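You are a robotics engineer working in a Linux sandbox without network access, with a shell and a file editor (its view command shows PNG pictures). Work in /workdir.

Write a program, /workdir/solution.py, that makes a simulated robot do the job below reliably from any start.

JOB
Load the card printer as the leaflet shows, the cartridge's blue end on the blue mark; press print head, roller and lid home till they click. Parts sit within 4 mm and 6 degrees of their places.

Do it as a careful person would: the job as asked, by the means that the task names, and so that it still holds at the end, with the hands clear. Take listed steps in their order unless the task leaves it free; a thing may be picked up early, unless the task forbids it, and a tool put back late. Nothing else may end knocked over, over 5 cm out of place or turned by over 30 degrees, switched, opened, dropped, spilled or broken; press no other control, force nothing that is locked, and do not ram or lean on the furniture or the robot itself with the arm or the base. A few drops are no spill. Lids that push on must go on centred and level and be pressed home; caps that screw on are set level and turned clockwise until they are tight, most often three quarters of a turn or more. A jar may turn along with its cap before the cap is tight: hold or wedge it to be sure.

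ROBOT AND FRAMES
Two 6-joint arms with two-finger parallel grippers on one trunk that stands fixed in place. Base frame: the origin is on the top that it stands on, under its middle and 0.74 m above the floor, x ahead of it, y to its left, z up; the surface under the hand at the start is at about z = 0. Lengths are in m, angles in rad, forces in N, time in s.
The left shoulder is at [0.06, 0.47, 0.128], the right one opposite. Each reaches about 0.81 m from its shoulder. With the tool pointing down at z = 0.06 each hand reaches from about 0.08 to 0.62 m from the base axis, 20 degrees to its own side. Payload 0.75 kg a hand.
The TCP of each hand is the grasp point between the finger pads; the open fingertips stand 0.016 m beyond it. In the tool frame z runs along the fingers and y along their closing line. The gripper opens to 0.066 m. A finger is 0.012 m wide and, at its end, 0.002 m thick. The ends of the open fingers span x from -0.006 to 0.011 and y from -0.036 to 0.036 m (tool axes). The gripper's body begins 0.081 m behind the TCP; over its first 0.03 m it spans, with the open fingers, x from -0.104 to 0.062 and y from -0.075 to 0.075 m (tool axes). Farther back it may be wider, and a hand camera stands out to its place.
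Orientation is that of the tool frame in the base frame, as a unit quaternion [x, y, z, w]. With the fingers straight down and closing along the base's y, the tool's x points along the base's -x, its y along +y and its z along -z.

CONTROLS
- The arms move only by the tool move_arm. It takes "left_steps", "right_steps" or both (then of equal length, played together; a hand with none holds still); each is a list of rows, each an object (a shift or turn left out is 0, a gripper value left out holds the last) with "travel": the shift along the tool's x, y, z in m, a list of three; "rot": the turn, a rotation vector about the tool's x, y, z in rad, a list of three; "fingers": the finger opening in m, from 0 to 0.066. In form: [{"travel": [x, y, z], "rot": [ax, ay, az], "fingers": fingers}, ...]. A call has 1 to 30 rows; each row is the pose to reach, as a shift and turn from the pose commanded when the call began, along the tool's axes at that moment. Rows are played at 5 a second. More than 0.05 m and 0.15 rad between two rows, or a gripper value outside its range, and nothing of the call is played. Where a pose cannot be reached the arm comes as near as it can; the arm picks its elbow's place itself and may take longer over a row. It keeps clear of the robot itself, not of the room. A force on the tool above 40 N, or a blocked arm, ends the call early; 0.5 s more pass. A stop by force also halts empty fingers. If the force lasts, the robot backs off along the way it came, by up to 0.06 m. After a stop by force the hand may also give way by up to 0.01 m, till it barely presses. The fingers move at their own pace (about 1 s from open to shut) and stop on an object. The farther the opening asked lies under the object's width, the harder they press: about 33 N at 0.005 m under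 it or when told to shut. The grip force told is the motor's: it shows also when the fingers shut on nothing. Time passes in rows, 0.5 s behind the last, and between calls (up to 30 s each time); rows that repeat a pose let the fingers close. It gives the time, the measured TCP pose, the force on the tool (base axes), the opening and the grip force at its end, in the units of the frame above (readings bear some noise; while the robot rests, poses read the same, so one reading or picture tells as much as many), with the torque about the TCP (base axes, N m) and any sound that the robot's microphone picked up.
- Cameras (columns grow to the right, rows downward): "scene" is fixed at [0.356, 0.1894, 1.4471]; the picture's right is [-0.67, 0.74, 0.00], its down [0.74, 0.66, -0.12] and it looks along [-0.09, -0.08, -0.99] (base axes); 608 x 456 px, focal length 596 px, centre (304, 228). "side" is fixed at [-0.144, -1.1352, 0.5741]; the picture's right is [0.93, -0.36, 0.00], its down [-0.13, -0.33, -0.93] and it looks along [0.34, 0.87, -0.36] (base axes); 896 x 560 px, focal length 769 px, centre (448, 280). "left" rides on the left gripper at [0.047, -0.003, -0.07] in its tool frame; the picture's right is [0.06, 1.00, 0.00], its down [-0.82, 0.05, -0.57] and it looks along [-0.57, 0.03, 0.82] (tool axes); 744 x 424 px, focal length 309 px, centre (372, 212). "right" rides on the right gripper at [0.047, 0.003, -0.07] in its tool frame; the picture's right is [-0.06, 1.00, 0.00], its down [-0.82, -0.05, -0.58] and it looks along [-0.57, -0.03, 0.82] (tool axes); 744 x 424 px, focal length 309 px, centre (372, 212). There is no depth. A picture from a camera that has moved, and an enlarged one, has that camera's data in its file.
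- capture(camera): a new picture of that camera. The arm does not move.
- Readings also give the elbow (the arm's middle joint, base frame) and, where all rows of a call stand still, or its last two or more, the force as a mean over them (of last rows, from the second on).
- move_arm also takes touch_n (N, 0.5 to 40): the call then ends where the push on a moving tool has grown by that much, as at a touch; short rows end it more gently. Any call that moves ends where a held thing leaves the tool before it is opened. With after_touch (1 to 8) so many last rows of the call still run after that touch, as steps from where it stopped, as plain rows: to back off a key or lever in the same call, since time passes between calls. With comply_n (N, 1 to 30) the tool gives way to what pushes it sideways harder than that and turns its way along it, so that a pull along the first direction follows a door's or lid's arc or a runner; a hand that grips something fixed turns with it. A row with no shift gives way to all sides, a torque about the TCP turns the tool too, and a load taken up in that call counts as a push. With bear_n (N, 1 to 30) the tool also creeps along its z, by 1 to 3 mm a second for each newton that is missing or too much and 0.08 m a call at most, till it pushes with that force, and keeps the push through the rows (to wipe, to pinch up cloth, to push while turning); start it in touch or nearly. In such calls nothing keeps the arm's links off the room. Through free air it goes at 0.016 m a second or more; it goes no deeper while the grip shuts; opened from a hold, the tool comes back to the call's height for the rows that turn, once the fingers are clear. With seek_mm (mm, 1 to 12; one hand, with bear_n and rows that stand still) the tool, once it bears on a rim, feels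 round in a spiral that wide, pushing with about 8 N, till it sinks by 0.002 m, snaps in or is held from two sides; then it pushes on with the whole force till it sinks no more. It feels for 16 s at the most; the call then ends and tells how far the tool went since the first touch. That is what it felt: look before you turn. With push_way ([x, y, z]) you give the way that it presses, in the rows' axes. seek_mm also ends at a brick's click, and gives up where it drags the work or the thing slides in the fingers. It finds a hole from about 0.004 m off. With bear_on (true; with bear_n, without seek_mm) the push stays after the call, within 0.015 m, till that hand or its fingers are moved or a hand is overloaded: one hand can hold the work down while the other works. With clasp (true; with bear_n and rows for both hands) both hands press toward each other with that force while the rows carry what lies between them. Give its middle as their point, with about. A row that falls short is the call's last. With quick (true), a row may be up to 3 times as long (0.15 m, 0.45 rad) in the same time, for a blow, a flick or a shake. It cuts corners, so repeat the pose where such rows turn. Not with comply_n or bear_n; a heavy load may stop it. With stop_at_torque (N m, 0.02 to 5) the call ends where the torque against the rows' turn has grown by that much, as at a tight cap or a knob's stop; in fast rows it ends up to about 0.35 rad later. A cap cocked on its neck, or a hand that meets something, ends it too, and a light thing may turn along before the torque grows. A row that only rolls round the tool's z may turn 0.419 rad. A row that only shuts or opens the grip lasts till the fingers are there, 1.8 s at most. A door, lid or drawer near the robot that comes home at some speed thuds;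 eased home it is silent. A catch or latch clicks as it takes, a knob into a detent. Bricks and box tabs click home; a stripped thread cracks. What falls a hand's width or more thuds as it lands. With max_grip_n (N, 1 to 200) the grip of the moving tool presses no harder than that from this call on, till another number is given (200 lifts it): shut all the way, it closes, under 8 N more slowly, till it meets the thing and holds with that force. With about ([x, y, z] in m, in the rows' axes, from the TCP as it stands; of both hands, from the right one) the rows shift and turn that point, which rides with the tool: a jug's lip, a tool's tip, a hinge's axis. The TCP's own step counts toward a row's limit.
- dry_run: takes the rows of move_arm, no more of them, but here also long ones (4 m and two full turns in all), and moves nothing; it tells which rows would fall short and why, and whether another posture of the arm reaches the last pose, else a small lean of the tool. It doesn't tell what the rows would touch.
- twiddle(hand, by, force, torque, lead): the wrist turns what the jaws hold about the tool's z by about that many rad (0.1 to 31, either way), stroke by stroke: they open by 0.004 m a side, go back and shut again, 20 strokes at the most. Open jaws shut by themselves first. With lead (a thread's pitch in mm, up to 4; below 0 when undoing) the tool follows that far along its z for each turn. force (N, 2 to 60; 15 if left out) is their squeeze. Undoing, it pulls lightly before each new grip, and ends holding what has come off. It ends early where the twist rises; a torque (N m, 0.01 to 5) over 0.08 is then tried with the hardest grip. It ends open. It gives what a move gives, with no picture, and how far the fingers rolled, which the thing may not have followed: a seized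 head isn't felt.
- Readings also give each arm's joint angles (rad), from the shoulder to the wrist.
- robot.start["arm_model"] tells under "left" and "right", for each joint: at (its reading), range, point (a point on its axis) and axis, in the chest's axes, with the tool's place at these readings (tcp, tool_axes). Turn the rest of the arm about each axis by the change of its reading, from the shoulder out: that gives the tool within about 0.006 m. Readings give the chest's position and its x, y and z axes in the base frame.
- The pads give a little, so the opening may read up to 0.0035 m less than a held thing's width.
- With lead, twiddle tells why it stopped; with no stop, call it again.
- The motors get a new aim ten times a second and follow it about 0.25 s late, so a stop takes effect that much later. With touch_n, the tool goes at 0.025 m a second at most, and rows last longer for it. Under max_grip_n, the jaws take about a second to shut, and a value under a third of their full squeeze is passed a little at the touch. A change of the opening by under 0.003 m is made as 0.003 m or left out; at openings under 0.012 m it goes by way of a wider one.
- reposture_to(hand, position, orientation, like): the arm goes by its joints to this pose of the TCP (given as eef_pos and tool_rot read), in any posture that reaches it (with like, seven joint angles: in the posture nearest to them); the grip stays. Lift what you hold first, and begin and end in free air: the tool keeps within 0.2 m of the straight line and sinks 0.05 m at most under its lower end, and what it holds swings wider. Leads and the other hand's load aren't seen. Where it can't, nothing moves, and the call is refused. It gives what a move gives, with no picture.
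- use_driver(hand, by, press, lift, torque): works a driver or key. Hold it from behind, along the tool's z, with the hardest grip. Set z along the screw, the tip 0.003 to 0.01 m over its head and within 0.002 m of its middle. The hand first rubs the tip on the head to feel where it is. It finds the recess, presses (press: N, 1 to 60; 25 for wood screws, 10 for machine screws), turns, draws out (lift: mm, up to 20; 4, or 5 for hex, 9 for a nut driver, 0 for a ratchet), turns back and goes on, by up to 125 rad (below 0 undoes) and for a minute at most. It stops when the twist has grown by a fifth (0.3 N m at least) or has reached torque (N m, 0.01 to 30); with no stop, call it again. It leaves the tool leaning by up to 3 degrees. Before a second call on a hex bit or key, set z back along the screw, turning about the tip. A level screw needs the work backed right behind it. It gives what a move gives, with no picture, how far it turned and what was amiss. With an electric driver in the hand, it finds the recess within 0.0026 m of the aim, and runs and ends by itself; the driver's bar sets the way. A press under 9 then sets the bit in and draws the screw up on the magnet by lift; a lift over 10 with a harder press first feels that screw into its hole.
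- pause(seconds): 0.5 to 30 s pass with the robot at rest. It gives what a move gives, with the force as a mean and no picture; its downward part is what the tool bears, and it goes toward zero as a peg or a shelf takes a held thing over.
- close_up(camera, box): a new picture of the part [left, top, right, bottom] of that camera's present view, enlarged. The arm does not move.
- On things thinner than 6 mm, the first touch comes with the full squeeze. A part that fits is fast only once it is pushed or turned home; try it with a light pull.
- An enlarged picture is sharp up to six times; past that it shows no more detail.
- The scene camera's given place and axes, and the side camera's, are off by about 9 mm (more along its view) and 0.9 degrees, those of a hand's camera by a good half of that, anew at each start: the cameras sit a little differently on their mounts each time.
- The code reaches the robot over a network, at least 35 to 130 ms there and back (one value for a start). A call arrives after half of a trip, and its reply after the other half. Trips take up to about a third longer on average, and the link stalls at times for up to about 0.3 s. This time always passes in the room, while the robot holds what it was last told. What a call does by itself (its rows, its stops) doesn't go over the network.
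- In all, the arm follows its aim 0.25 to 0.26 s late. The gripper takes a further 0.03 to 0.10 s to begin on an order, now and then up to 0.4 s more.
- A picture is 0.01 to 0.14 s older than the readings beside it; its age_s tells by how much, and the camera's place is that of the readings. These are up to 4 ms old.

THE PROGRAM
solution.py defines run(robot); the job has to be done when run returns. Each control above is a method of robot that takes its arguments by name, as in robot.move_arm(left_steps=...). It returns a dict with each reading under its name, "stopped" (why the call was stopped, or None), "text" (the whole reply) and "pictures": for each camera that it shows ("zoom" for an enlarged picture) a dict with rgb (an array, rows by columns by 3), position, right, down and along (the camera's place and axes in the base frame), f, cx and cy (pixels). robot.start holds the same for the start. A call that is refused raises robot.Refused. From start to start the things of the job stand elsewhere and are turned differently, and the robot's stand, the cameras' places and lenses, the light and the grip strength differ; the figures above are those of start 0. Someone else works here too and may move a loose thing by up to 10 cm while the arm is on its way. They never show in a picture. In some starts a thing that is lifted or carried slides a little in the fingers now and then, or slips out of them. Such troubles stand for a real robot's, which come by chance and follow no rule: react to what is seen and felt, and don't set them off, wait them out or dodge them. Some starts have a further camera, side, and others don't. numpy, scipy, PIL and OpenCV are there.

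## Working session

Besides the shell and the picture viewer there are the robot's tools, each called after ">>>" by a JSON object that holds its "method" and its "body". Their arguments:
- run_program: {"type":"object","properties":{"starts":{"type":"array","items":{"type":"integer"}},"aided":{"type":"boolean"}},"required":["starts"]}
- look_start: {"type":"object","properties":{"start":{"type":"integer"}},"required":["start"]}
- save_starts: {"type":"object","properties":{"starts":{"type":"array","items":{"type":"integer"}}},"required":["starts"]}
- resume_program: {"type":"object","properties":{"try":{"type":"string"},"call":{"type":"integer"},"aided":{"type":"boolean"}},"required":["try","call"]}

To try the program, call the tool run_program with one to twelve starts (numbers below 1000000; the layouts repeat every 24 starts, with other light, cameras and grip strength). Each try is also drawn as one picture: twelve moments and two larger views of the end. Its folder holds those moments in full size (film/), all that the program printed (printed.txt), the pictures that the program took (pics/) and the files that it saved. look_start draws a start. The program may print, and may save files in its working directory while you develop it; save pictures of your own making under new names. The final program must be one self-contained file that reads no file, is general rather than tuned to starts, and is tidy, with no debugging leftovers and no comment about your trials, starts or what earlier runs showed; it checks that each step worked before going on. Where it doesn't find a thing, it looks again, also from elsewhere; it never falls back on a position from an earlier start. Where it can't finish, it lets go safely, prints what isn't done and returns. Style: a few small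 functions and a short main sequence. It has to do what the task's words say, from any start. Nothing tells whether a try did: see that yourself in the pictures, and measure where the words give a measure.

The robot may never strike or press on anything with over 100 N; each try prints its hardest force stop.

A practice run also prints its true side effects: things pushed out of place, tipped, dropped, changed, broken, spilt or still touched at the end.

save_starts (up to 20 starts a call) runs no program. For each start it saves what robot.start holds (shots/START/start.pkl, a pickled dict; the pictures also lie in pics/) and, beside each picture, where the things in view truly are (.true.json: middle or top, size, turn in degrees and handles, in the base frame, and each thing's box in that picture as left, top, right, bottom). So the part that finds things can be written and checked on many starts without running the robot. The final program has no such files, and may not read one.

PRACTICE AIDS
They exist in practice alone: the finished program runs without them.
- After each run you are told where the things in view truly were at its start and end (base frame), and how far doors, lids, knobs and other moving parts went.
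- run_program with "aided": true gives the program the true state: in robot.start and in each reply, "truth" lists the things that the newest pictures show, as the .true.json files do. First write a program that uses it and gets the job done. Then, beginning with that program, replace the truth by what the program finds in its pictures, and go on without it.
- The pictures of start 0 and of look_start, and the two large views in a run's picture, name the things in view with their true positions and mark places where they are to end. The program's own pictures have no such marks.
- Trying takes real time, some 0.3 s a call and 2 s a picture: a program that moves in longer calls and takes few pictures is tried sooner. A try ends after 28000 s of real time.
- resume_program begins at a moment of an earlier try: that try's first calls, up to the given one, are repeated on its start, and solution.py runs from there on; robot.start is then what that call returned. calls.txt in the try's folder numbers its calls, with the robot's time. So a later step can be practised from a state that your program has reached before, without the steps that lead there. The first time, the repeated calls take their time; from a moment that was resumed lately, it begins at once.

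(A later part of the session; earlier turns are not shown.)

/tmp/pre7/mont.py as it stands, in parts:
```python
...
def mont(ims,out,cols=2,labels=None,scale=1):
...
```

```bash
cd /workdir; cat mont.py | head -30; cat stub.py; cat wrap.py
```

```text
import pickle, sys, cv2, numpy as np
def mont(ims,out,cols=2,labels=None,scale=1):
    h=max(i.shape[0] for i in ims); w=max(i.shape[1] for i in ims); rows=(len(ims)+cols-1)//cols
    W=np.zeros((h*rows,w*cols,3),np.uint8)
    for k,i in enumerate(ims):
        i=np.ascontiguousarray(i).copy()
        if labels: cv2.putText(i,labels[k],(5,18),0,0.6,(255,255,0),2)
        W[(k//cols)*h:(k//cols)*h+i.shape[0],(k%cols)*w:(k%cols)*w+i.shape[1]]=i
    if scale!=1: W=cv2.resize(W,None,fx=scale,fy=scale,interpolation=cv2.INTER_AREA)
    cv2.imwrite(out,W[...,::-1])
if __name__=='__main__':
    log=pickle.load(open(sys.argv[1],'rb')); d={n:list(r['pictures'].values())[0]['rgb'] for n,h,a,r in log}
    if len(sys.argv)==2: print(list(d))
    else: mont([d[n] for n in sys.argv[2:]],'v.png',labels=sys.argv[2:])
import sys; sys.path.insert(0,'/workdir')
from wrap import run
"""Dev wrapper: runs core.run with logging. Writes trace.txt and overlays oNNN.jpg in the run folder."""
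from dev import *
import core, traceback, re
from t3 import err
from d3 import loadfirst
T0=time.time()
class Rec:
    def __init__(s,r): s.r=r; s.start=r.start; s.Refused=r.Refused; s.n=0; s.all={}; s.truth={}; s.wasfree={}; s.cen={}; s.t=0; s.take(r.start)
    def take(s,a):
        s.fresh=truth([t for t in a.get('truth',[]) or [] if t['name'] in NAME])
        for n,T in s.fresh.items():
            c=np.array(next(t["centre"] for t in a["truth"] if NAME.get(t["name"])==n)); d=norm(c-s.cen.get(n,c)); s.cen[n]=c
            if d>.004 and C and n in C.belief.parent and C.belief.parent[n] not in SIDE and s.wasfree.get(n): log('  MOVED',n,f'{d*1e3:.0f} mm')
            s.wasfree[n]=not(C and C.belief.parent.get(n) in SIDE)
        s.truth.update(s.fresh); s.raw={NAME.get(t['name']):t for t in a.get('truth',[]) or []}
        s.all.update(s.raw)
    def __getattr__(s,n):
        def f(**k):
            if time.time()-T0>CFG.get('cap',1500) and n=='move_arm': raise TimeoutError('cap')
            a=getattr(s.r,n)(**k); s.n+=1; s.take(a); s.t=a.get('time',s.t)
            if n=='move_arm':
                extra=[l for l in a['text'].split('\n') if not re.match(r'(left_|right_|time:|chest|\w+ joints allow|stops so far|stopped in)',l) and l.strip()]
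                if extra or a['stopped']: log('  TEXT',(a['stopped'] or '')[:95],extra)
            return a
        return f
F=None; R=None; C=None; K=[0]; SC=[]
def log(*a): print(f'[{R.n}]',*a,file=F,flush=True)
def fm(x,d=1): return '('+' '.join(f'{v:.{d}f}' for v in x)+')'
def wrapf(o,n,after=None,before=None):
    f=getattr(o,n)
    def g(*a,**k):
        if before: before(*a,**k)
        try: r=f(*a,**k)
        except Trouble as e:
            if not getattr(e,'said',0): log('TROUBLE in',n,':',e); e.said=1
            raise
        if after: after(r,*a,**k)
        return r
    setattr(o,n,g)
def a_pic(v,c,*a,**k):
    global C; C=c
    if not hasattr(c,'first'): c.first=v
def b_look(c,*a,**k):
    if hasattr(c,'first'): del c.first
    SC.clear()
def a_search(r,shape,*a,**k): a_search.last=r[0]
def a_sight(r,c,n,v): SC.append(f'{n[:3]}{"" if r else "!"}{a_search.last*100:.0f}/{getattr(c.belief,"surprise",0):.0f}')
def a_match(r,w,*a): SC.append(f'?{w.name[:3]}{r[0]*100:.0f}'+(f'd{len(a[2])}' if w.dropped else ''))
def a_look(seen,c,cam,*w,**k):
    v=c.first; im=cv2.resize((255*(v.rgb/255.)**.7*(.75+.25*v.free[...,None])).astype(np.uint8),None,fx=1,fy=1)
    for n in c.known(*c.lost): draw(n,v,c.belief.relate(n,v.camera)[0],im,1,(255,0,255) if n in seen else (255,255,0),c.hiders(n,v))
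    K[0]+=1; cv2.imwrite(f'o{K[0]:03d}.jpg',im[...,::-1],[1,88]); o=''
    ld=cam in SIDE and c.load_of(cam)
    if ld:
        S=SEATS[ld]; e=min((gap(c.belief.pose(S.holder)@S.pose@turn(2,a),c.belief.pose(ld)) for a in (0,np.pi)),key=lambda e:norm(e[3:]))*U
        h=c.belief.parent[ld]; o=' inhand '+fm(untwist(inv(PAD)@c.belief.local[ld]@MV[0].grasp.tool@PAD)*U)+(' off '+fm(e) if norm(e[:2])<20 else '')
        if ld in R.raw and S.holder in R.truth and norm(e[:2])<20:
            t=R.raw[ld]; H=R.truth[S.holder]; H=shift(*H[:3,3]) if S.holder=='printer' else H
            o+=' true '+fm((np.array(t['centre'])-apply(H@S.pose,np.array([0,0,t['size'][2]/2])))*1e3,0)+f' {t["yaw"]:.0f} {t["tilt"]}'
    if ld and ld in R.raw:
        t=R.raw[ld]; T=c.belief.pose(ld); o+=' ERR '+fm((np.array(t['centre'])-apply(T,np.array([0,0,t['size'][2]/2])))*1e3,0)+f' tilt {t["tilt"]}/{np.arccos(min(1,T[2,2]))/DEG:.0f}'
    for n in w:
        if n in seen and n in R.raw and n in SEATS and len(w)==1:
            t=R.raw[n]; T=c.belief.pose(n); o+=' err '+fm((np.array(t['centre'])-apply(T,np.array([0,0,t['size'][2]/2])))*1e3,0)+f' tilt {t["tilt"]}/{np.arccos(np.clip(T[2,2],-1,1))/DEG:.0f}'
    log(f' look{K[0]}',cam,' '.join(SC),o)
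MV=[None]
def a_plan(m,c,n,f):
    if m is None: return log('NO PLAN',n)
    MV[0]=m; log('PLAN',n,m.grasp.hand,f'{m.grasp.thickness*1e3:.0f}','SKEW'*(not np.allclose(m.pick,m.grasp.tool)),f'lean {lean(c.belief.pose(n)@m.pick)/DEG:.0f}>{lean(m.goal@m.grasp.tool)/DEG:.0f}',fm(c.belief.pose(n)[:2,3],2),'>','seat' if m.last else fm(m.goal[:2,3],2)+f' tilt {np.arccos(np.clip(m.goal[2,2],-1,1))/DEG:.0f}',f't={R.t}')
def a_settle(r,a,T,*x,**k): log('  settle',fm(gap(T,a.belief.pose(a.hand))*U),f'{R.n-a.n0} calls')
def b_settle(a,*x,**k): a.n0=R.n
def a_grip(r,a,o,**k): log(f'  grip {o*1e3:.0f} -> {a.width*1e3:.1f} {a.reply[a.hand+"_grip_force"]}N')
def a_follow(r,a,P,push=0.,free=True,**k):
    if not free: log(f'  touch push {push} lag',fm(gap(a.belief.tool(a.hand,a.goal),a.belief.pose(a.hand))*U),'F',fm(a.reply.get(a.hand+'_mean force',a.reply[a.hand+'_wrist_force']),0))
wrapf(Cell,'picture',a_pic); wrapf(Cell,'look',a_look,b_look); wrapf(core,'search',a_search); wrapf(Cell,'sight',a_sight); wrapf(Witness,'best_pose',a_match)
wrapf(core,'plan',a_plan); wrapf(Arm,'settle',a_settle,b_settle); wrapf(Arm,'grip',a_grip); wrapf(Arm,'follow',a_follow)
for n in ('reach_for','pick_up','find','recover','fallen','examine'):
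    wrapf(core,n,None,(lambda n:lambda *a,**k:log(n.upper()))(n) if n in('pick_up','recover','fallen','examine') else None)
for n in ('insert','set_down','line_up','sinks_to','press','let_go','check','arrive'):
    wrapf(Carry,n,(lambda n:lambda r,c,*a,**k:log(' ',n,'->',r,'off',fm(c.off()*U)))(n) if n in('sinks_to','press','line_up') else None,(lambda n:lambda *a,**k:log(n.upper()))(n) if n in('insert','set_down','let_go') else None)
def a_fing(r,c,h,v): SC.append(f'FING{a_search.last*100:.0f}'+('' if h not in c.unsighted else '!'))
wrapf(Cell,'sight_fingers',a_fing)
def a_seated(r,c,n):
    if r: log('SEATED',n,f't={R.t}')
wrapf(core,'seated',a_seated)
HELD=[]
def b_load(c,n,arm,v):
    if CFG.get('held'): HELD.append(dict(name=n,k=K[0]+1,cam=v.camera,rgb=v.rgb,up=v.up,f=v.f,centre=v.centre,table=v.table,free=v.free,M=c.belief.relate(n,v.camera)[0],local=c.belief.local[n],true=R.raw.get(n),pose=c.belief.pose(n),tool=MV[0].grasp.tool))
def a_load(r,c,n,arm,v): SC.append(f'H:{n[:3]}'+('' if n in SMALL else f'{a_search.last*100:.0f}/{getattr(c.belief,"surprise",0):.0f}'))
wrapf(Cell,'sight_load',a_load,b_load)
# ---- discovery data
SEEN=[]
def packview(v): return dict(cam=v.camera,png=cv2.imencode('.png',v.rgb)[1],f=v.f,centre=v.centre,up=v.up,table=v.table,free=cv2.imencode('.png',v.free)[1])
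def a_match2(r,w,spot,*a):
    c,n,v=C,w.name,w.view
    if not w.dropped: return
    SEEN.append(dict(name=n,call=R.n,k=K[0]+1,view=packview(v),C=c.belief.pose(v.camera),spot=spot,poses={m:c.belief.pose(m) for m in c.known()},lost=set(c.lost),score=r[0],T=r[1],true=R.all.get(n),fresh=n in R.raw,printer=R.all.get('printer')))
wrapf(Witness,'best_pose',a_match2)
# ---- injected drops
import random
INJ=dict(left=None,done=collections.Counter()); CFG=json.load(open('/workdir/inject.json')) if os.path.exists('/workdir/inject.json') else {}
def b_carry(c,*a,**k):
    last=c.holder is not None; p=CFG.get(c.name,CFG.get('p',0))*(1 if last else CFG.get('table',.3))
    INJ['on']=INJ['done'][c.name]<CFG.get('max',1) and random.random()<p
    INJ['at']=random.uniform(*CFG.get('range',(.15,1)))
wrapf(Carry,'arrive',None,b_carry)
ofollow=Arm.follow; otravel=core.travel
def travel2(cell,arm,T):
    n=cell.load_of(arm.hand)
    if not(n and INJ.get('on')): return otravel(cell,arm,T)
    INJ['on']=False; INJ['done'][n]+=1; got=[]
    Arm.follow=lambda a,P,**k: got.extend(P)
    try: otravel(cell,arm,T)
    finally: Arm.follow=ofollow
    P=[arm.goal]
    for q in got: P+=strides(arm.side,P[-1],q,.03)
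    k=max(1,int(INJ['at']*(len(P)-1))); arm.follow(P[1:k+1])
    log('INJECT',n,f'{k}/{len(P)}',fm(cell.belief.pose(n)[:3,3]-np.r_[cell.belief.pose('printer')[:2,3],0],3))
    with contextlib.suppress(Trouble): arm.follow((P[k+1:k+3]+[P[min(k+2,len(P)-1)]]*3)[:3],fingers=min(OPEN,arm.width+.012))
    arm.play([arm.aim]*3); arm.grip(0.)
    raise Trouble('injected: the held thing left the tool',SLIP)
core.travel=travel2
def a_fallen(r,c,n):
    R.capture(camera='scene'); t=R.raw.get(n); log('  fell',n,'thought',fm(c.belief.pose(n)[:3,3],3),'true',t and (t['centre'],t['yaw'],t['tilt']),'printer',fm(c.belief.pose('printer')[:2,3],3))
wrapf(core,'fallen',a_fallen)
oload=core.load
def load2(cell,name):
    try: oload(cell,name)
    except Hopeless as e:
        log('HOPELESS',e); print('HOPELESS',e)
        if not CFG.get('go on'): raise
        for arm in cell.busy(): core.recover(cell,arm)
core.load=load2
def dump(cell,name):
    fw=cell.overview,cell.clutter; cell.overview=cell.clutter=None
    if not os.path.exists('first.pkl'): pickle.dump(dict(view=packview(fw[0]),pose=cell.belief.pose('scene camera'),clutter=fw[1].astype(np.float16)),open('first.pkl','wb'))
    dr=cell.dropped; cell.dropped={n:[] for n in dr}
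    r=cell.robot; cell.robot=None; first=cell.__dict__.pop('first',None)
    for a in cell.arms.values(): a.robot=None; a.reply={k:v for k,v in getattr(a,'reply',{}).items() if k!='pictures'}
    sc=r.start['pictures']['scene']
    pickle.dump((cell,name,{**sc,'rgb':np.zeros(sc['rgb'].shape,bool)[...,:1]},R.all),open(f'state_{R.n}.pkl','wb'))
    cell.robot=r; cell.dropped=dr; cell.overview,cell.clutter=fw
    for a in cell.arms.values(): a.robot=r
    log('STATE')
wrapf(core,'reach_for',None,lambda cell,name,f:dump(cell,name))
wrapf(core,'recover',None,lambda cell,arm:dump(cell,arm.grasp.part))
def restore(path,robot=None):
    cell,name,sc,truths=pickle.load(open(path,'rb')); cell.robot=robot
    for a in cell.arms.values(): a.robot=robot
    if robot: robot.start={**robot.start,'pictures':{'scene':sc}}; robot.all={**truths,**robot.all}
    loadfirst(cell,os.path.dirname(path))
    return cell,name
def resumed():
    global C
    cell,name=restore('/workdir/runs/%s/state_%d.pkl'%tuple(CFG['resume']),R); C=cell; R.n=CFG['resume'][1]
    MV[0]=next((Move(a.grasp,a.grasp.tool,EYE,False) for a in cell.busy()),0)
    if CFG.get('probe'): return __import__(CFG['probe']).probe(cell,R,log)
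    for n in list(SEATS)[list(SEATS).index(name):][:CFG.get('parts',1)]: core.load(cell,n)
    core.withdraw(cell)
def run(robot):
    random.seed(int(robot.start['left_eef_pos'][0]*1e4)+CFG.get('seed',0))
    global F,R,T0
    T0=time.time()
    F=open('trace.txt','w'); R=Rec(robot); t=time.time()
    try: resumed() if CFG.get('resume') else core.run(R)
    except Exception: log(traceback.format_exc()); print(traceback.format_exc()[-600:])
    R.capture(camera='scene')
    pickle.dump(SEEN,open('seen.pkl','wb'))
    if CFG.get('held'): pickle.dump(HELD,open('held.pkl','wb'))
    log(f'END real {time.time()-t:.0f}s')
    for n,t in R.all.items(): log('  truth',n,t['centre'],t['yaw'],t['tilt'])
```

View /workdir/runs/028_start21/film.png

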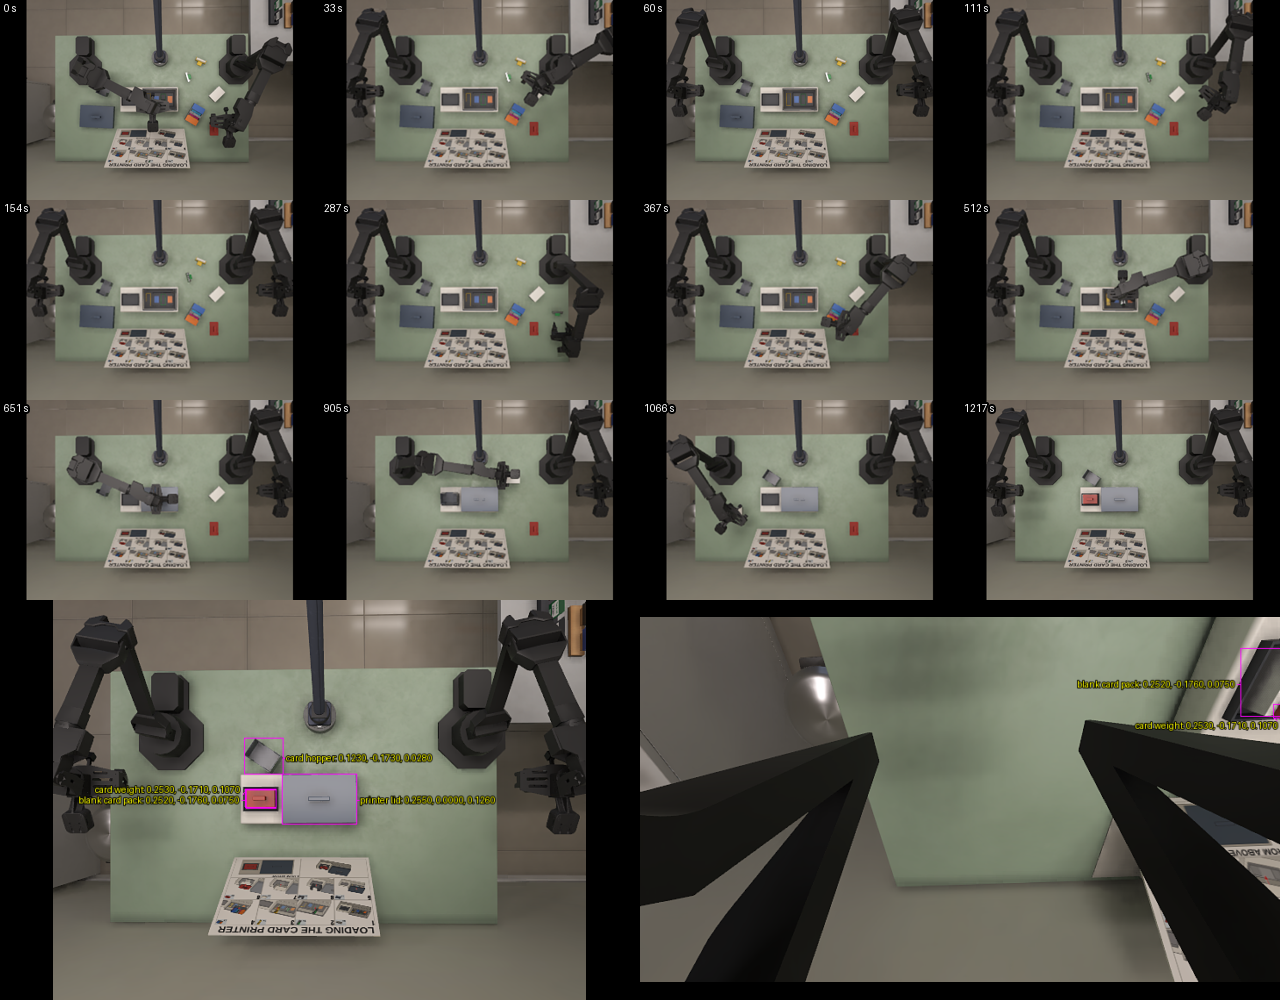

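View /workdir/runs/028_start23/film/10_1036s.png

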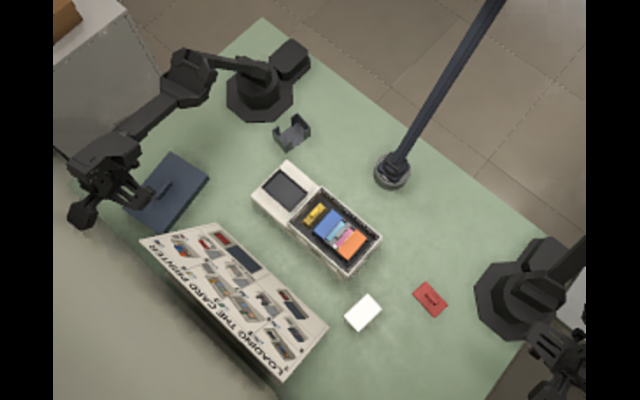

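```bash
cd /workdir; ls runs/028_start21/pics | grep png | tr '\n' ' '; cat src/b_shapes.py
```

```text
000_left.png 000_right.png 000_scene.png 000_side.png 001_scene.png 002_left.png 003_right.png 007_scene.png 008_zoom.png 010_zoom.png 011_zoom.png 012_zoom.png 013_zoom.png 014_zoom.png 015_zoom.png 017_zoom.png 018_zoom.png 019_zoom.png 020_zoom.png 021_zoom.png 022_zoom.png 023_zoom.png 026_left.png 028_left.png 032_right.png 035_right.png 038_scene.png 039_scene.png 043_left.png 047_left.png 061_scene.png 062_zoom.png 063_zoom.png 065_zoom.png 067_zoom.png 072_left.png 075_left.png 079_left.png 084_left.png 089_left.png 091_left.png 100_left.png 104_left.png 107_left.png 112_left.png 115_left.png 117_left.png 124_left.png 129_left.png 133_left.png 136_left.png 141_left.png 145_left.png 147_left.png 151_left.png 153_left.png 164_left.png 169_left.png 172_left.png 177_left.png 181_left.png 183_left.png 190_left.png 195_left.png 198_left.png 201_left.png 206_left.png 210_left.png 212_left.png 216_left.png 218_left.png 223_left.png 227_left.png 230_left.png 233_left.png 238_left.png 242_left.png 244_left.png 249_left.png 251_left.png 253_left.png 257_left.png 263_right.png 266_right.png 269_right.png 275_right.png 278_right.png 280_right.png 283_right.png 285_right.png 295_right.png 298_right.png 300_right.png 303_right.png 306_right.png 309_right.png 312_right.png 318_right.png 320_right.png 322_right.png 325_right.png 327_right.png 329_right.png 331_right.png 333_right.png 337_right.png 339_right.png 342_right.png 344_right.png 346_right.png 348_right.png 350_right.png 352_right.png 354_right.png 358_right.png 362_left.png 364_left.png 370_left.png 372_left.png 374_left.png 381_left.png 387_right.png 389_right.png 394_right.png 397_right.png 399_right.png 406_right.png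 408_right.png 411_right.png 413_right.png 418_right.png 420_right.png 422_right.png 425_right.png 427_right.png 429_right.png 431_right.png 433_right.png 436_right.png 438_right.png 440_right.png 442_right.png 444_right.png 447_right.png 450_right.png 452_right.png 454_right.png 456_right.png 458_right.png 460_right.png 463_right.png 465_right.png 467_right.png 474_right.png 476_right.png 480_right.png 482_right.png 487_right.png 490_right.png 492_right.png 494_right.png 496_right.png 498_right.png 502_right.png 507_left.png 510_left.png 513_left.png 518_left.png 521_left.png 523_left.png 531_left.png 533_left.png 535_left.png 539_left.png # ---------------------------------------------------------------- what the things look like

# Bounds on log(red / green), log(green / blue) and log(brightness / the table's), after white balance.
COLOURS = {
    'table': ((-0.30, -0.05), (0.03, 0.28), (-0.9, 0.6)),
    'green': ((-3.0, -0.42), (0.18, 3.0), (-3, 3)),
    'yellow': ((-0.08, 0.33), (0.55, 4.0), (-3, 3)),
    'orange': ((0.32, 0.95), (0.38, 4.0), (-3, 3)),
    'red': ((0.45, 3.0), (-0.15, 0.36), (-3, 3)),
    'blue': ((-1.2, -0.2), (-2.0, -0.3), (-3, 3)),
    'slate': ((-0.36, -0.05), (-0.34, -0.08), (-1.5, 0.15)),
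    'white': ((-0.05, 0.12), (-0.1, 0.14), (-0.25, 3)),
    'grey': ((-0.09, 0.12), (-0.14, 0.08), (-1.6, 0.5)),
    'dark': ((-0.12, 0.12), (-0.16, 0.10), (-3, -0.3)),
}
ANY, BEHIND = len(COLOURS), len(COLOURS) + 1
TINT = {name: i for i, name in enumerate(COLOURS)} | {None: ANY}


def span(half, middle=0):
    return middle - half, middle + half


class Shape:
    """A thing as coloured boxes, with points every `pitch` along its edges. Sizes are given in mm."""

    def __init__(self, pitch):
        self.pitch, self.edges = pitch, np.zeros((0, 14))
        self.boxes, self.tints = np.zeros((0, 2, 3)), []

    def edge(self, a, b, faces=(0, 0, 1, 0, 0, 1), radius=0, weight=1):
        a, b = np.array(a, float), np.array(b, float)
        n = max(1, round(norm(b - a) / self.pitch))
        points = a + (0.04 + 0.92 * (np.arange(n)[:, None] + 0.5) / n) * (b - a)
        rest = np.tile(np.r_[unit(b - a), faces, radius * MM, weight], (n, 1))
        self.edges = np.vstack([self.edges, np.hstack([points * MM, rest])])

    def rectangle(self, x, y, z, weight=1):
        corners = [(x[0], y[0], z), (x[1], y[0], z), (x[1], y[1], z), (x[0], y[1], z)]
        for i in range(4):
            self.edge(corners[i - 1], corners[i], weight=weight)

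    def box(self, x, y, z, colour=None):
        self.boxes = np.concatenate([self.boxes, np.sort([x, y, z]).T[None] * MM])
        self.tints.append(TINT[colour])

    def block(self, x, y, z, colour=None, radius=0, joined='', weight=1):
        """A box with its edges, but for those of the faces in `joined` (x, y, z: low; X, Y, Z: high)."""
        self.box(x, y, z, colour)
        ends, axes = np.sort([x, y, z]), np.eye(3)
        for k, a, b in itertools.product(range(3), (0, 1), (0, 1)):
            i, j = (k + 1) % 3, (k + 2) % 3
            if 'xyzXYZ'[i + 3 * a] not in joined and 'xyzXYZ'[j + 3 * b] not in joined:
                p = axes[i] * ends[i, a] + axes[j] * ends[j, b]
                faces = np.r_[axes[i] * (2 * a - 1), axes[j] * (2 * b - 1)]
                self.edge(p + axes[k] * ends[k, 0], p + axes[k] * ends[k, 1], faces, radius, weight)

    def walls(self, y, hx, hy, thick, z, colour):
        for g in (-1, 1):
            self.box((g * hx, g * (hx + thick)), span(hy + thick, y), z, colour)
            self.box(span(hx + thick), (y + g * hy, y + g * (hy + thick)), z, colour)

    def socket(self, y, hx, hy, z, thick, colour):
        """A low frame with a bevel inside; z holds the heights of its foot, bevel and top."""
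        self.walls(y, hx, hy, thick, z[:2], colour)
        self.walls(y, hx + thick - 1, hy + thick - 1, 1, z[1:], colour)
        for grow, height, weight in ((0, z[0], 1), (0, z[1], 0.5), (thick, z[0], 1), (thick, z[2], 1)):
            self.rectangle(span(hx + grow), span(hy + grow, y), height, weight)

    def bounds(self):
        return np.array([self.boxes[:, 0].min(0), self.boxes[:, 1].max(0)])

    def outline(self, eye):
        """Edge points as seen from `eye`: on the rounded edge, on the sharp one, direction, weight."""
        sharp, along, n1, n2 = (self.edges[:, i:i + 3] for i in (0, 3, 6, 9))
        radius, weight = self.edges[:, 12:13], self.edges[:, 13]
        sight = unit(eye - sharp)
        a, b = (n1 * sight).sum(1), (n2 * sight).sum(1)
        out = unit(np.cross(along, sight))
        out = np.where((a * b < 0)[:, None], out * np.sign((out * (n1 + n2)).sum(1))[:, None], unit(n1 + n2))
        crease = np.where(a * b < 0, 1, np.clip(1 - radius[:, 0] / (2 * MM), 0, 1))
        return sharp + radius * (out - n1 - n2), sharp, along, weight * crease * (np.maximum(a, b) > 0)

    def cast(self, eye, points, grow=0.):
        """For rays from `eye`: where each first meets a box (1 is at its point), its colour and its face's axis."""
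        slope, ends = 1 / (points - eye + 1e-12), self.boxes + [[-grow], [grow]] - eye
        near, far = -np.inf, np.inf
        for k in range(3):
            a, b = ends[:, 0, k] * slope[:, k:k + 1], ends[:, 1, k] * slope[:, k:k + 1]
            near, far = np.maximum(near, np.minimum(a, b)), np.minimum(far, np.maximum(a, b))
        near = np.where((near < far) & (far > 0), near, np.inf)
        first, box = near.min(1), near.argmin(1)
        tints = np.where(np.isinf(first), BEHIND, np.array(self.tints)[box])
        return first, tints, (ends[box] * slope[:, None]).min(1).argmax(1)


FLOOR, BAY, HEAD_Y, ROLLER_Y, TRAY_Y = 60.6, 65, 85, -3, -110


def printer_shape():
    s = Shape(7)
    s.block(span(75), span(175), (2, 60), 'white', 8, weight=0.3)
    s.block(span(68), span(104, BAY), (60, 98.5), joined='z')
    s.boxes, s.tints = s.boxes[:1], s.tints[:1]
    s.walls(BAY, 58, 94, 10, (60, 98.5), 'white')
    s.walls(BAY, 58, 94, 4.1, (98.5, 105), 'dark')
    s.walls(BAY, 58, 94, 6.1, (98.5, 99), 'dark')
    s.box(span(58), span(94, BAY), (60, FLOOR), 'dark')
    s.box(span(32), span(48, TRAY_Y), (60, 60.3), 'dark')
    for grow, z in ((0, 98.5), (0, 105), (4.1, 105), (6.1, 98.5)):
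        s.rectangle(span(58 + grow), span(94 + grow, BAY), z, 0.5)
    for y, colour in ((HEAD_Y - 40, 'blue'), (HEAD_Y + 40, 'orange')):
        s.box(span(20), span(14, y), (60, FLOOR + 0.3), colour)
        s.rectangle(span(20), span(14, y), FLOOR + 0.3, 3)
    s.socket(HEAD_Y, 30.5, 12.5, (FLOOR, 64.5, 67.8), 3.1, 'green')
    s.socket(ROLLER_Y, 33.5, 10.5, (FLOOR, 64.5, 67.8), 3.1, 'yellow')
    s.socket(HEAD_Y, 38.5, 60.5, (FLOOR, 67.7, 72), 3.1, 'dark')
    s.socket(TRAY_Y, 31.6, 47.6, (60.2, 66, 72), 3.1, 'dark')
    return s


def head_shape():
    s = Shape(2.5)
    s.block(span(12), span(30), (0, 9), None, 0.5)
    s.block(span(6), span(14), (7, 29), 'green', 2, 'z', 2)
    s.rectangle(span(6), span(14), 9.3, 2)
    for y in (-27, -23, -19, 19, 23, 27):
        s.block(span(10), span(0.8, y), (9, 14.2), joined='z', weight=0.3)
    return s


def roller_shape():
    s = Shape(2.5)
    s.block(span(10), span(33), (18.7, 21.8), 'yellow', 0.6)
    s.block(span(6), span(14), (20, 43.8), 'yellow', 2, 'z')
    for g in (-1, 1):
        s.block(span(10), (30 * g, 33 * g), (0, 18.7), 'yellow', 0.6, 'Z')
        s.box(span(5.5 + 1.8 * g), span(30), span(5.5 - 1.8 * g, 9.4))
        for k in (-1, 1):
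            s.edge((8 * g, -29, 9.4 + 8 * k), (8 * g, 29, 9.4 + 8 * k), (g, 0, 0, 0, 0, k), 8, 0.4)
    return s


def cartridge_shape():
    s = Shape(4)
    for g, colour in ((-1, 'blue'), (1, 'orange')):
        s.block((35 * g, 38 * g), span(60), (0, 38), None, 0.8, weight=0.6)
        s.block(span(38), (22 * g, 58 * g), (38, 41), colour, 0.8)
    s.block(span(38), span(7), (38, 41), 'grey', 0.8)
    s.block(span(17), span(6), (39, 62), 'grey', 2, 'z')
    s.box(span(35), span(52), (12, 35))
    return s


def plate_shape(x, y, thick, radius, tab, top, colour, pitch):
    s = Shape(pitch)
    s.block(span(x), span(y), (0, thick), colour, radius)
    if tab:
        s.block(span(6), span(tab), (thick - 2, top), colour, 2, 'z')
    return s


def lid_shape():
    s = plate_shape(68, 104, 32, 0.1, 30, 56, 'slate', 6)
    s.boxes[0, 0, 2] = 28 * MM
    s.walls(0, 64, 100, 4, (0, 28), 'slate')
    for z in (0, 28):
        for a, b in itertools.pairwise([(-64, -100, z), (64, -100, z), (64, 100, z), (-64, 100, z), (-64, -100, z)]):
            s.edge(a, b, (0, 0, -1, 0, 0, -1), weight=0.5)
    return s


def hopper_shape():
    s = Shape(4)
    s.block(span(31), span(47), (0, 3), 'grey', joined='yY')
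    for g, k in itertools.product((-1, 1), (-1, 1)):
        s.block((28 * k, 31 * k), (22 * g, 47 * g), (0, 50), 'grey', joined='yY'[g > 0] + 'Z')
        s.block((30.3 * k, 31 * k), (22 * g, 47 * g), (50, 56), 'grey', joined='Xx'[k > 0] + 'z')
        s.edge((28 * k, 22 * g, 50), (28 * k, 44 * g, 50))
    for g in (-1, 1):
        s.block(span(31), (44 * g, 47 * g), (0, 50), 'grey', joined='Yy'[g > 0] + 'Z')
        s.block(span(31), (46.3 * g, 47 * g), (50, 56), 'grey', joined='Yy'[g > 0] + 'z')
        for z in (3, 50):
            s.edge((-28, 44 * g, z), (28, 44 * g, z))
    return s


def fingers_shape(width):
    s = Shape(2)
    s.box(span(0.1), span(width / MM / 2), (20, 20.2))
    for g in (-1, 1):
        for a, b, weight in (((8.5, 0, 15.7), (-1.4, 0, 15.7), 3), ((-1.4, 0, 15.7), (-17.4, 4.4, -30), 1),
                             ((8.5, 1.9, 15.7), (16.7, 19.7, -25), 1)):
            s.edge(*(np.add([a, b], [0, width / MM / 2, 0]) * [1, g, 1]), (0, 0, -1, 0, 0, -1), weight=weight)
    return s


def leaflet_shape():
    s = Shape(12)
    s.block(span(150), span(210), (-2, 0), 'white', joined='z')
    return s


def room_shape():
    """The table's far side, the post between the arms, and the space round their bases that the arms keep out of."""
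    s = Shape(1)
    s.box((750, 2000), span(2000), (0, 2000))
    s.box((-120, 48), span(50), (0, 450))
    for y, a in itertools.product((-470, 470), np.arange(9, 90, 9) * DEG):
        s.box(span(124 * np.cos(a), 60), span(124 * np.sin(a), y), (0, 86))
    return s


SHAPES = {'printer': printer_shape(), 'head': head_shape(), 'roller': roller_shape(), 'cartridge': cartridge_shape(),
          'lid': lid_shape(), 'hopper': hopper_shape(),
          'pack': plate_shape(27, 43, 30, 0.4, 0, 0, 'white', 4),
          'weight': plate_shape(26, 42, 10, 1.5, 18, 34, 'red', 4), 'leaflet': leaflet_shape()}


def lying(name, T):
    """The pose of a thing that is turned as in T and touches the table at the origin."""
    R = shift(*-T[:3, 3]) @ T
    return shift(z=-min(apply(R, corners(*box.T / MM))[:, 2].min() for box in SHAPES[name].boxes)) @ R


# How a part may rest other than upright: the axis that it is turned about, by how much, and how rare that is.
USUAL, STEADY, SHAKY, LEANING = 0.03, 0.04, 0.06, 0.08
TIPPED = {'head': [(1, 90, 0), (1, 107, USUAL), (0, 90, SHAKY), (0, 133, SHAKY), (0, 180, SHAKY)],
          'roller': [(1, 90, 0), (1, 100, SHAKY), (0, 90, STEADY), (0, 131, SHAKY), (0, 180, SHAKY)],
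          'cartridge': [(axis, g * a, rarity) for g in (-1, 1)
                        for axis, a, rarity in ((1, 90, STEADY), (0, 90, STEADY), (1, 135, SHAKY), (0, 158, SHAKY))],
          'lid': [(1, 90, STEADY), (1, 159, SHAKY), (0, 180, SHAKY)],
          'hopper': [(1, 90, STEADY), (0, 90, STEADY), (0, 180, SHAKY)], 'pack': [(1, 90, STEADY), (0, 90, STEADY)],
          'weight': [(1, 130, STEADY), (0, 135, STEADY), (1, 90, SHAKY), (0, 90, SHAKY), (0, 180, SHAKY)]}
RESTS = {name: [(EYE, 0)] + [(lying(name, turn(axis, a * DEG)), rarity) for axis, a, rarity in TIPPED.get(name, [])]
         for name in SHAPES} | {'leaflet': [(shift(z=0.133) @ turn(1, -60 * DEG), 0)]}
KEY_COLOUR = {'printer': [], 'leaflet': [], 'lid': ['slate'], 'cartridge': ['blue', 'orange'], 'weight': ['red'],
              'roller': ['yellow'], 'head': ['green'], 'pack': ['white'], 'hopper': ['grey', 'white']}
KEY_TINTS = {name: [TINT[colour] for colour in colours] for name, colours in KEY_COLOUR.items()}
SMALL = 'head', 'roller'
ROOM = room_shape()


def twins(name, T):
    """The poses in which a thing is the same as at T: each part but the cartridge can be turned half round."""
    return [T] if name in ('cartridge', 'printer', 'leaflet') else [T, T @ turn(2, np.pi)]


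def ways_to_lie(name, dropped):
    """Groups of poses at the origin: each rest by itself, and for a dropped part all others by their tilt."""
    arc = 2 * np.pi / len(twins(name, EYE))
    leanings = [[lying(name, turn(0, tilt) @ turn(2, a)) for a in np.arange(0, arc - 0.1, 20 * DEG / np.sin(tilt))]
                for tilt in np.arange(20, 90 if name == 'pack' else 180, 20) * DEG]
    return [[rest] for rest, rarity in RESTS[name] if dropped or rarity <= USUAL] + leanings * dropped
```

```bash
cd /workdir; cat > mp.py <<'E'
import sys,cv2,glob
from mont import mont
d=sys.argv[1]; opts=dict(a.split('=') for a in sys.argv[2:] if '=' in a); ns=[a for a in sys.argv[2:] if '=' not in a]
fs=[glob.glob(f'{d}/pics/{int(n):03d}_*.png')[0] for n in ns]
mont([(255*(cv2.imread(f)[...,::-1]/255.)**.7).astype('uint8') for f in fs],'v.png',int(opts.get('c',3)),[f.split('/')[-1][:-4] for f in fs],float(opts.get('s',.6)))
E
python3 mp.py runs/028_start21 309 312 318 320 322 325 327 329 331 333 337 339 342 344 346 348 350 352 354 358 c=4 s=.5
```

```text
(no output)
```

View /workdir/v.png

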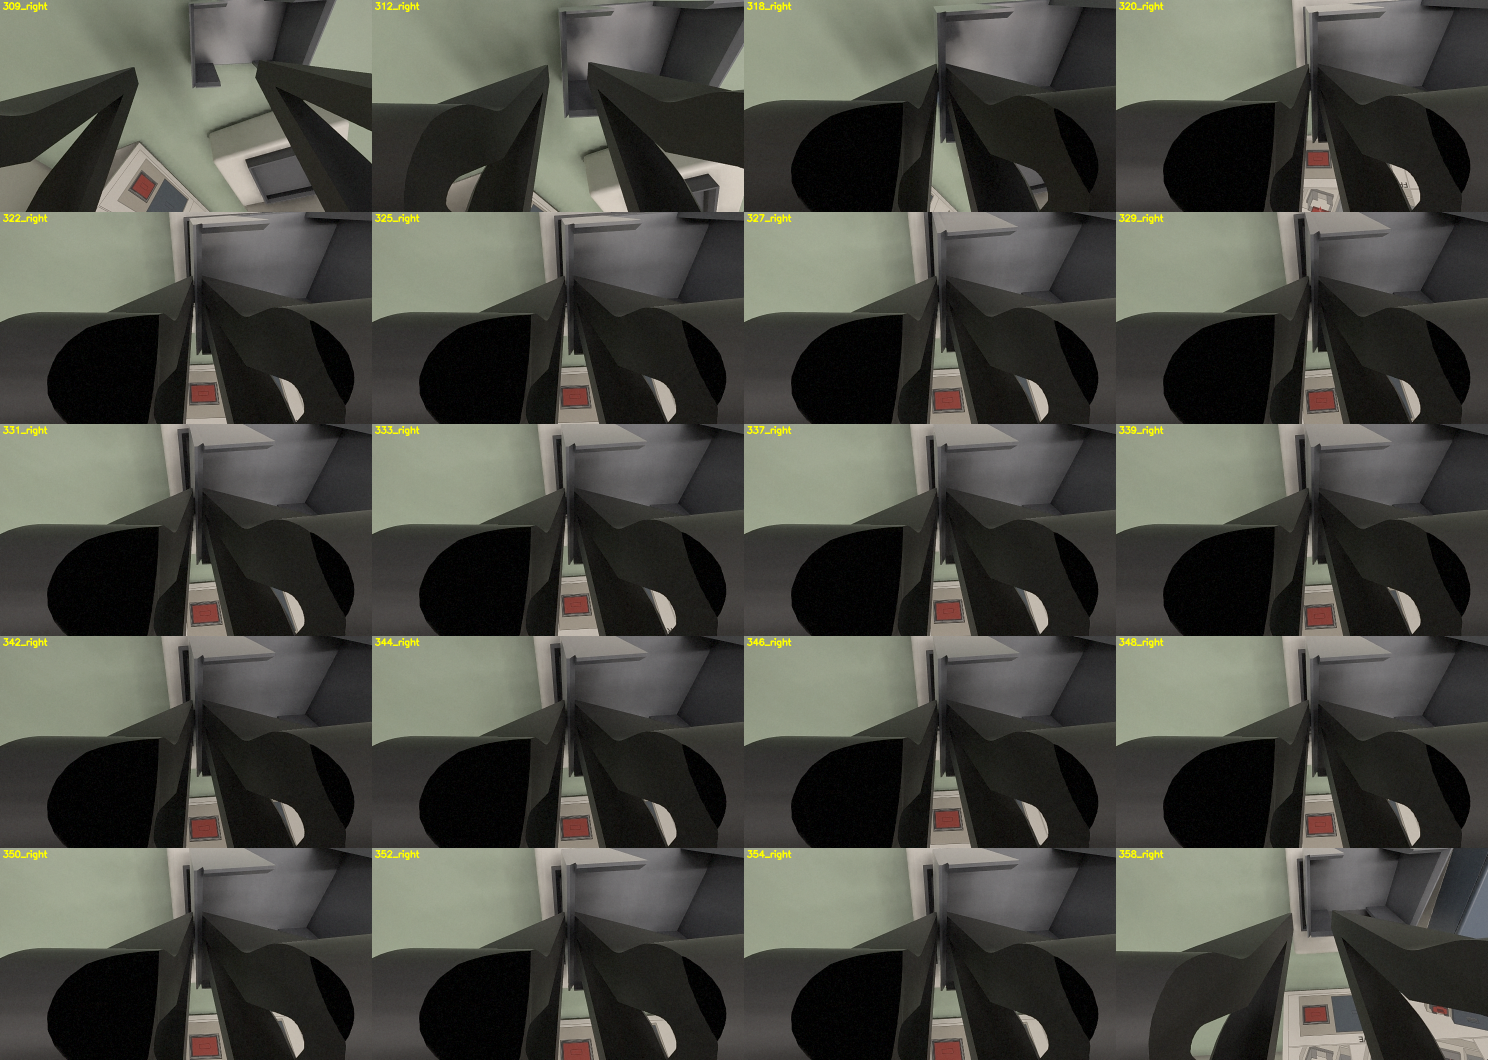

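```bash
cd /workdir; python3 mp.py runs/028_start21 358 362 381 387 389 394 397 399 406 408 411 413 418 420 422 425 427 429 431 433 c=4 s=.5
```

```text
(no output)
```

View /workdir/v.png

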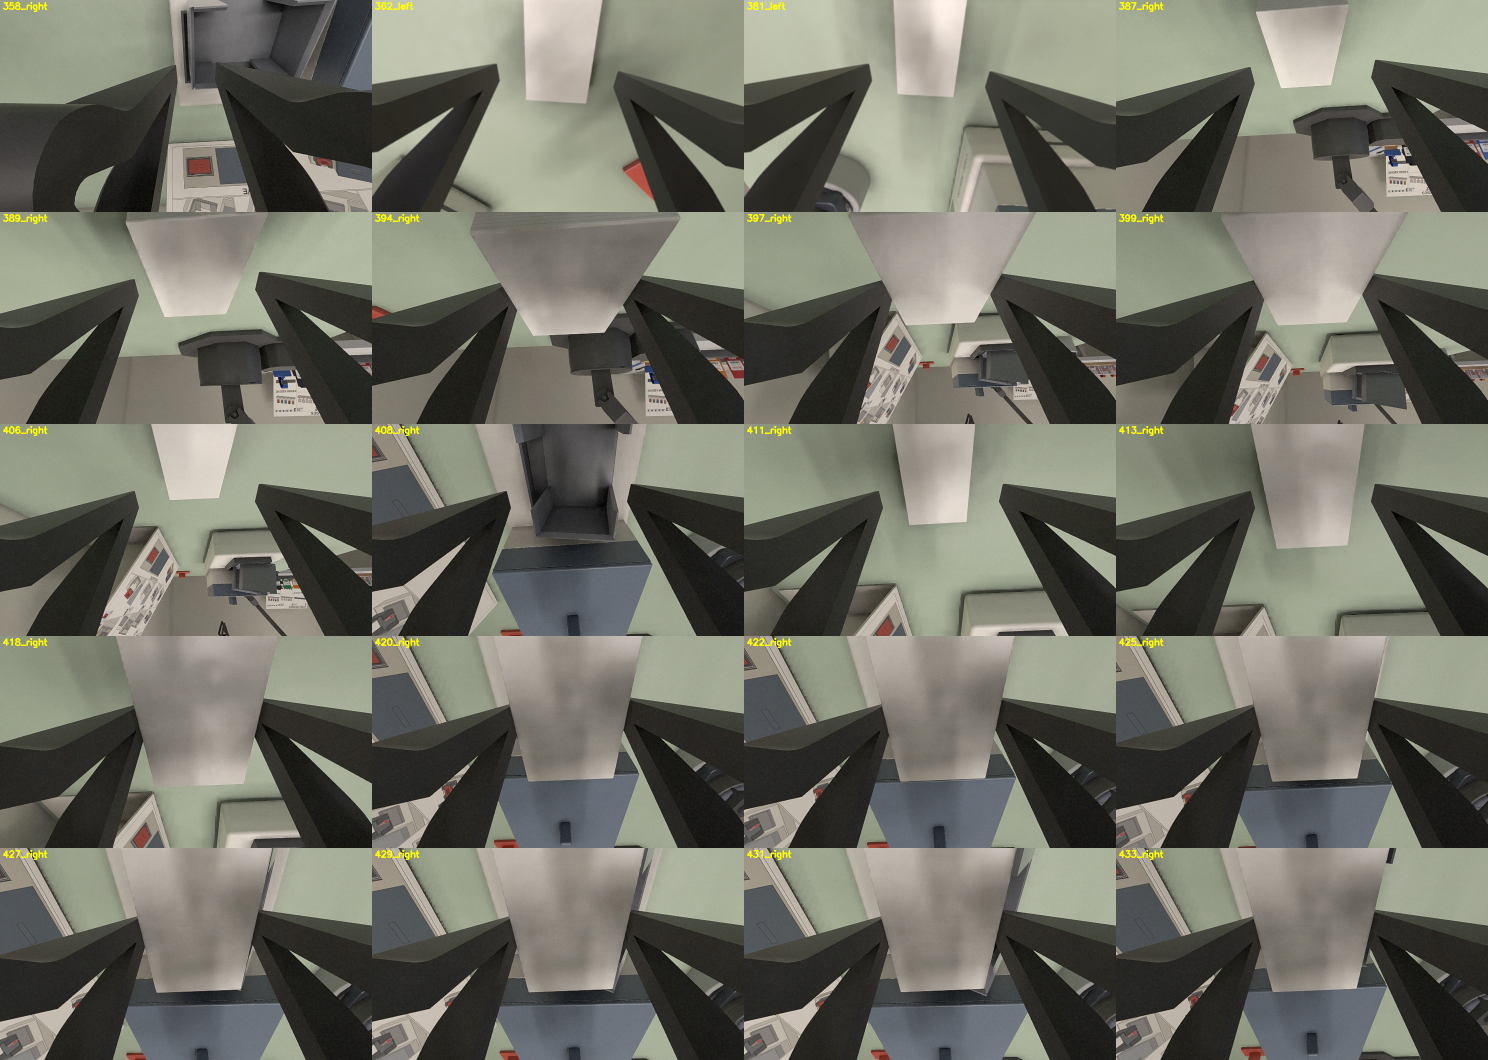

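```bash
cd /workdir; python3 mp.py runs/028_start21 320 327 354 358 406 408 c=2 s=1
```

```text
(no output)
```

View /workdir/v.png

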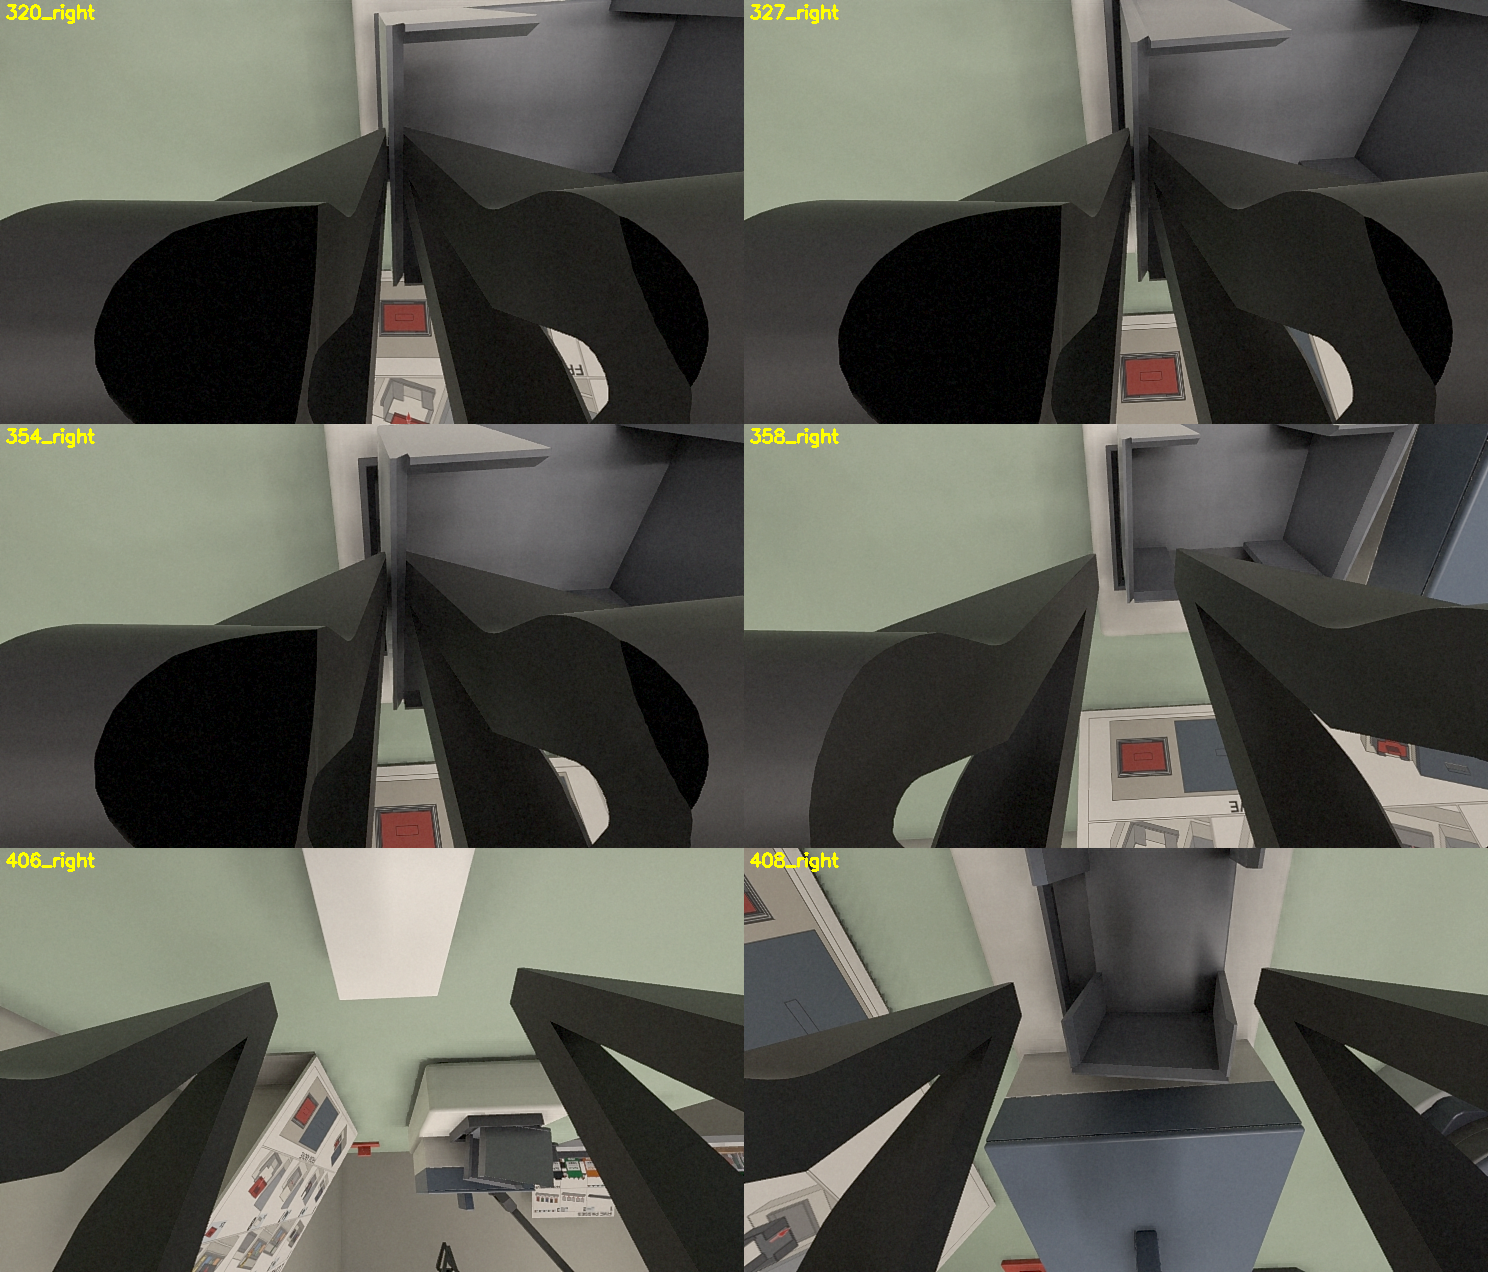

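>>> {"method": "save_starts", "body": {"starts": [12,13,14,15,16,17,18,19,20,21,22,23]}}

```text
shots/12: start.pkl, pics/000_scene.true.json, pics/000_right.true.json, pics/000_left.true.json, pics/000_side.true.json
shots/13: start.pkl, pics/000_scene.true.json, pics/000_right.true.json, pics/000_left.true.json, pics/000_side.true.json
shots/14: start.pkl, pics/000_scene.true.json, pics/000_right.true.json, pics/000_left.true.json, pics/000_side.true.json
shots/15: start.pkl, pics/000_scene.true.json, pics/000_right.true.json, pics/000_left.true.json, pics/000_side.true.json
shots/16: start.pkl, pics/000_scene.true.json, pics/000_right.true.json, pics/000_left.true.json, pics/000_side.true.json
shots/17: start.pkl, pics/000_scene.true.json, pics/000_right.true.json, pics/000_left.true.json, pics/000_side.true.json
shots/18: start.pkl, pics/000_scene.true.json, pics/000_right.true.json, pics/000_left.true.json, pics/000_side.true.json
shots/19: start.pkl, pics/000_scene.true.json, pics/000_right.true.json, pics/000_left.true.json, pics/000_side.true.json
shots/20: start.pkl, pics/000_scene.true.json, pics/000_right.true.json, pics/000_left.true.json, pics/000_side.true.json
shots/21: start.pkl, pics/000_scene.true.json, pics/000_right.true.json, pics/000_left.true.json, pics/000_side.true.json
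shots/22: start.pkl, pics/000_scene.true.json, pics/000_right.true.json, pics/000_left.true.json, pics/000_side.true.json
shots/23: start.pkl, pics/000_scene.true.json, pics/000_right.true.json, pics/000_left.true.json, pics/000_side.true.json
```

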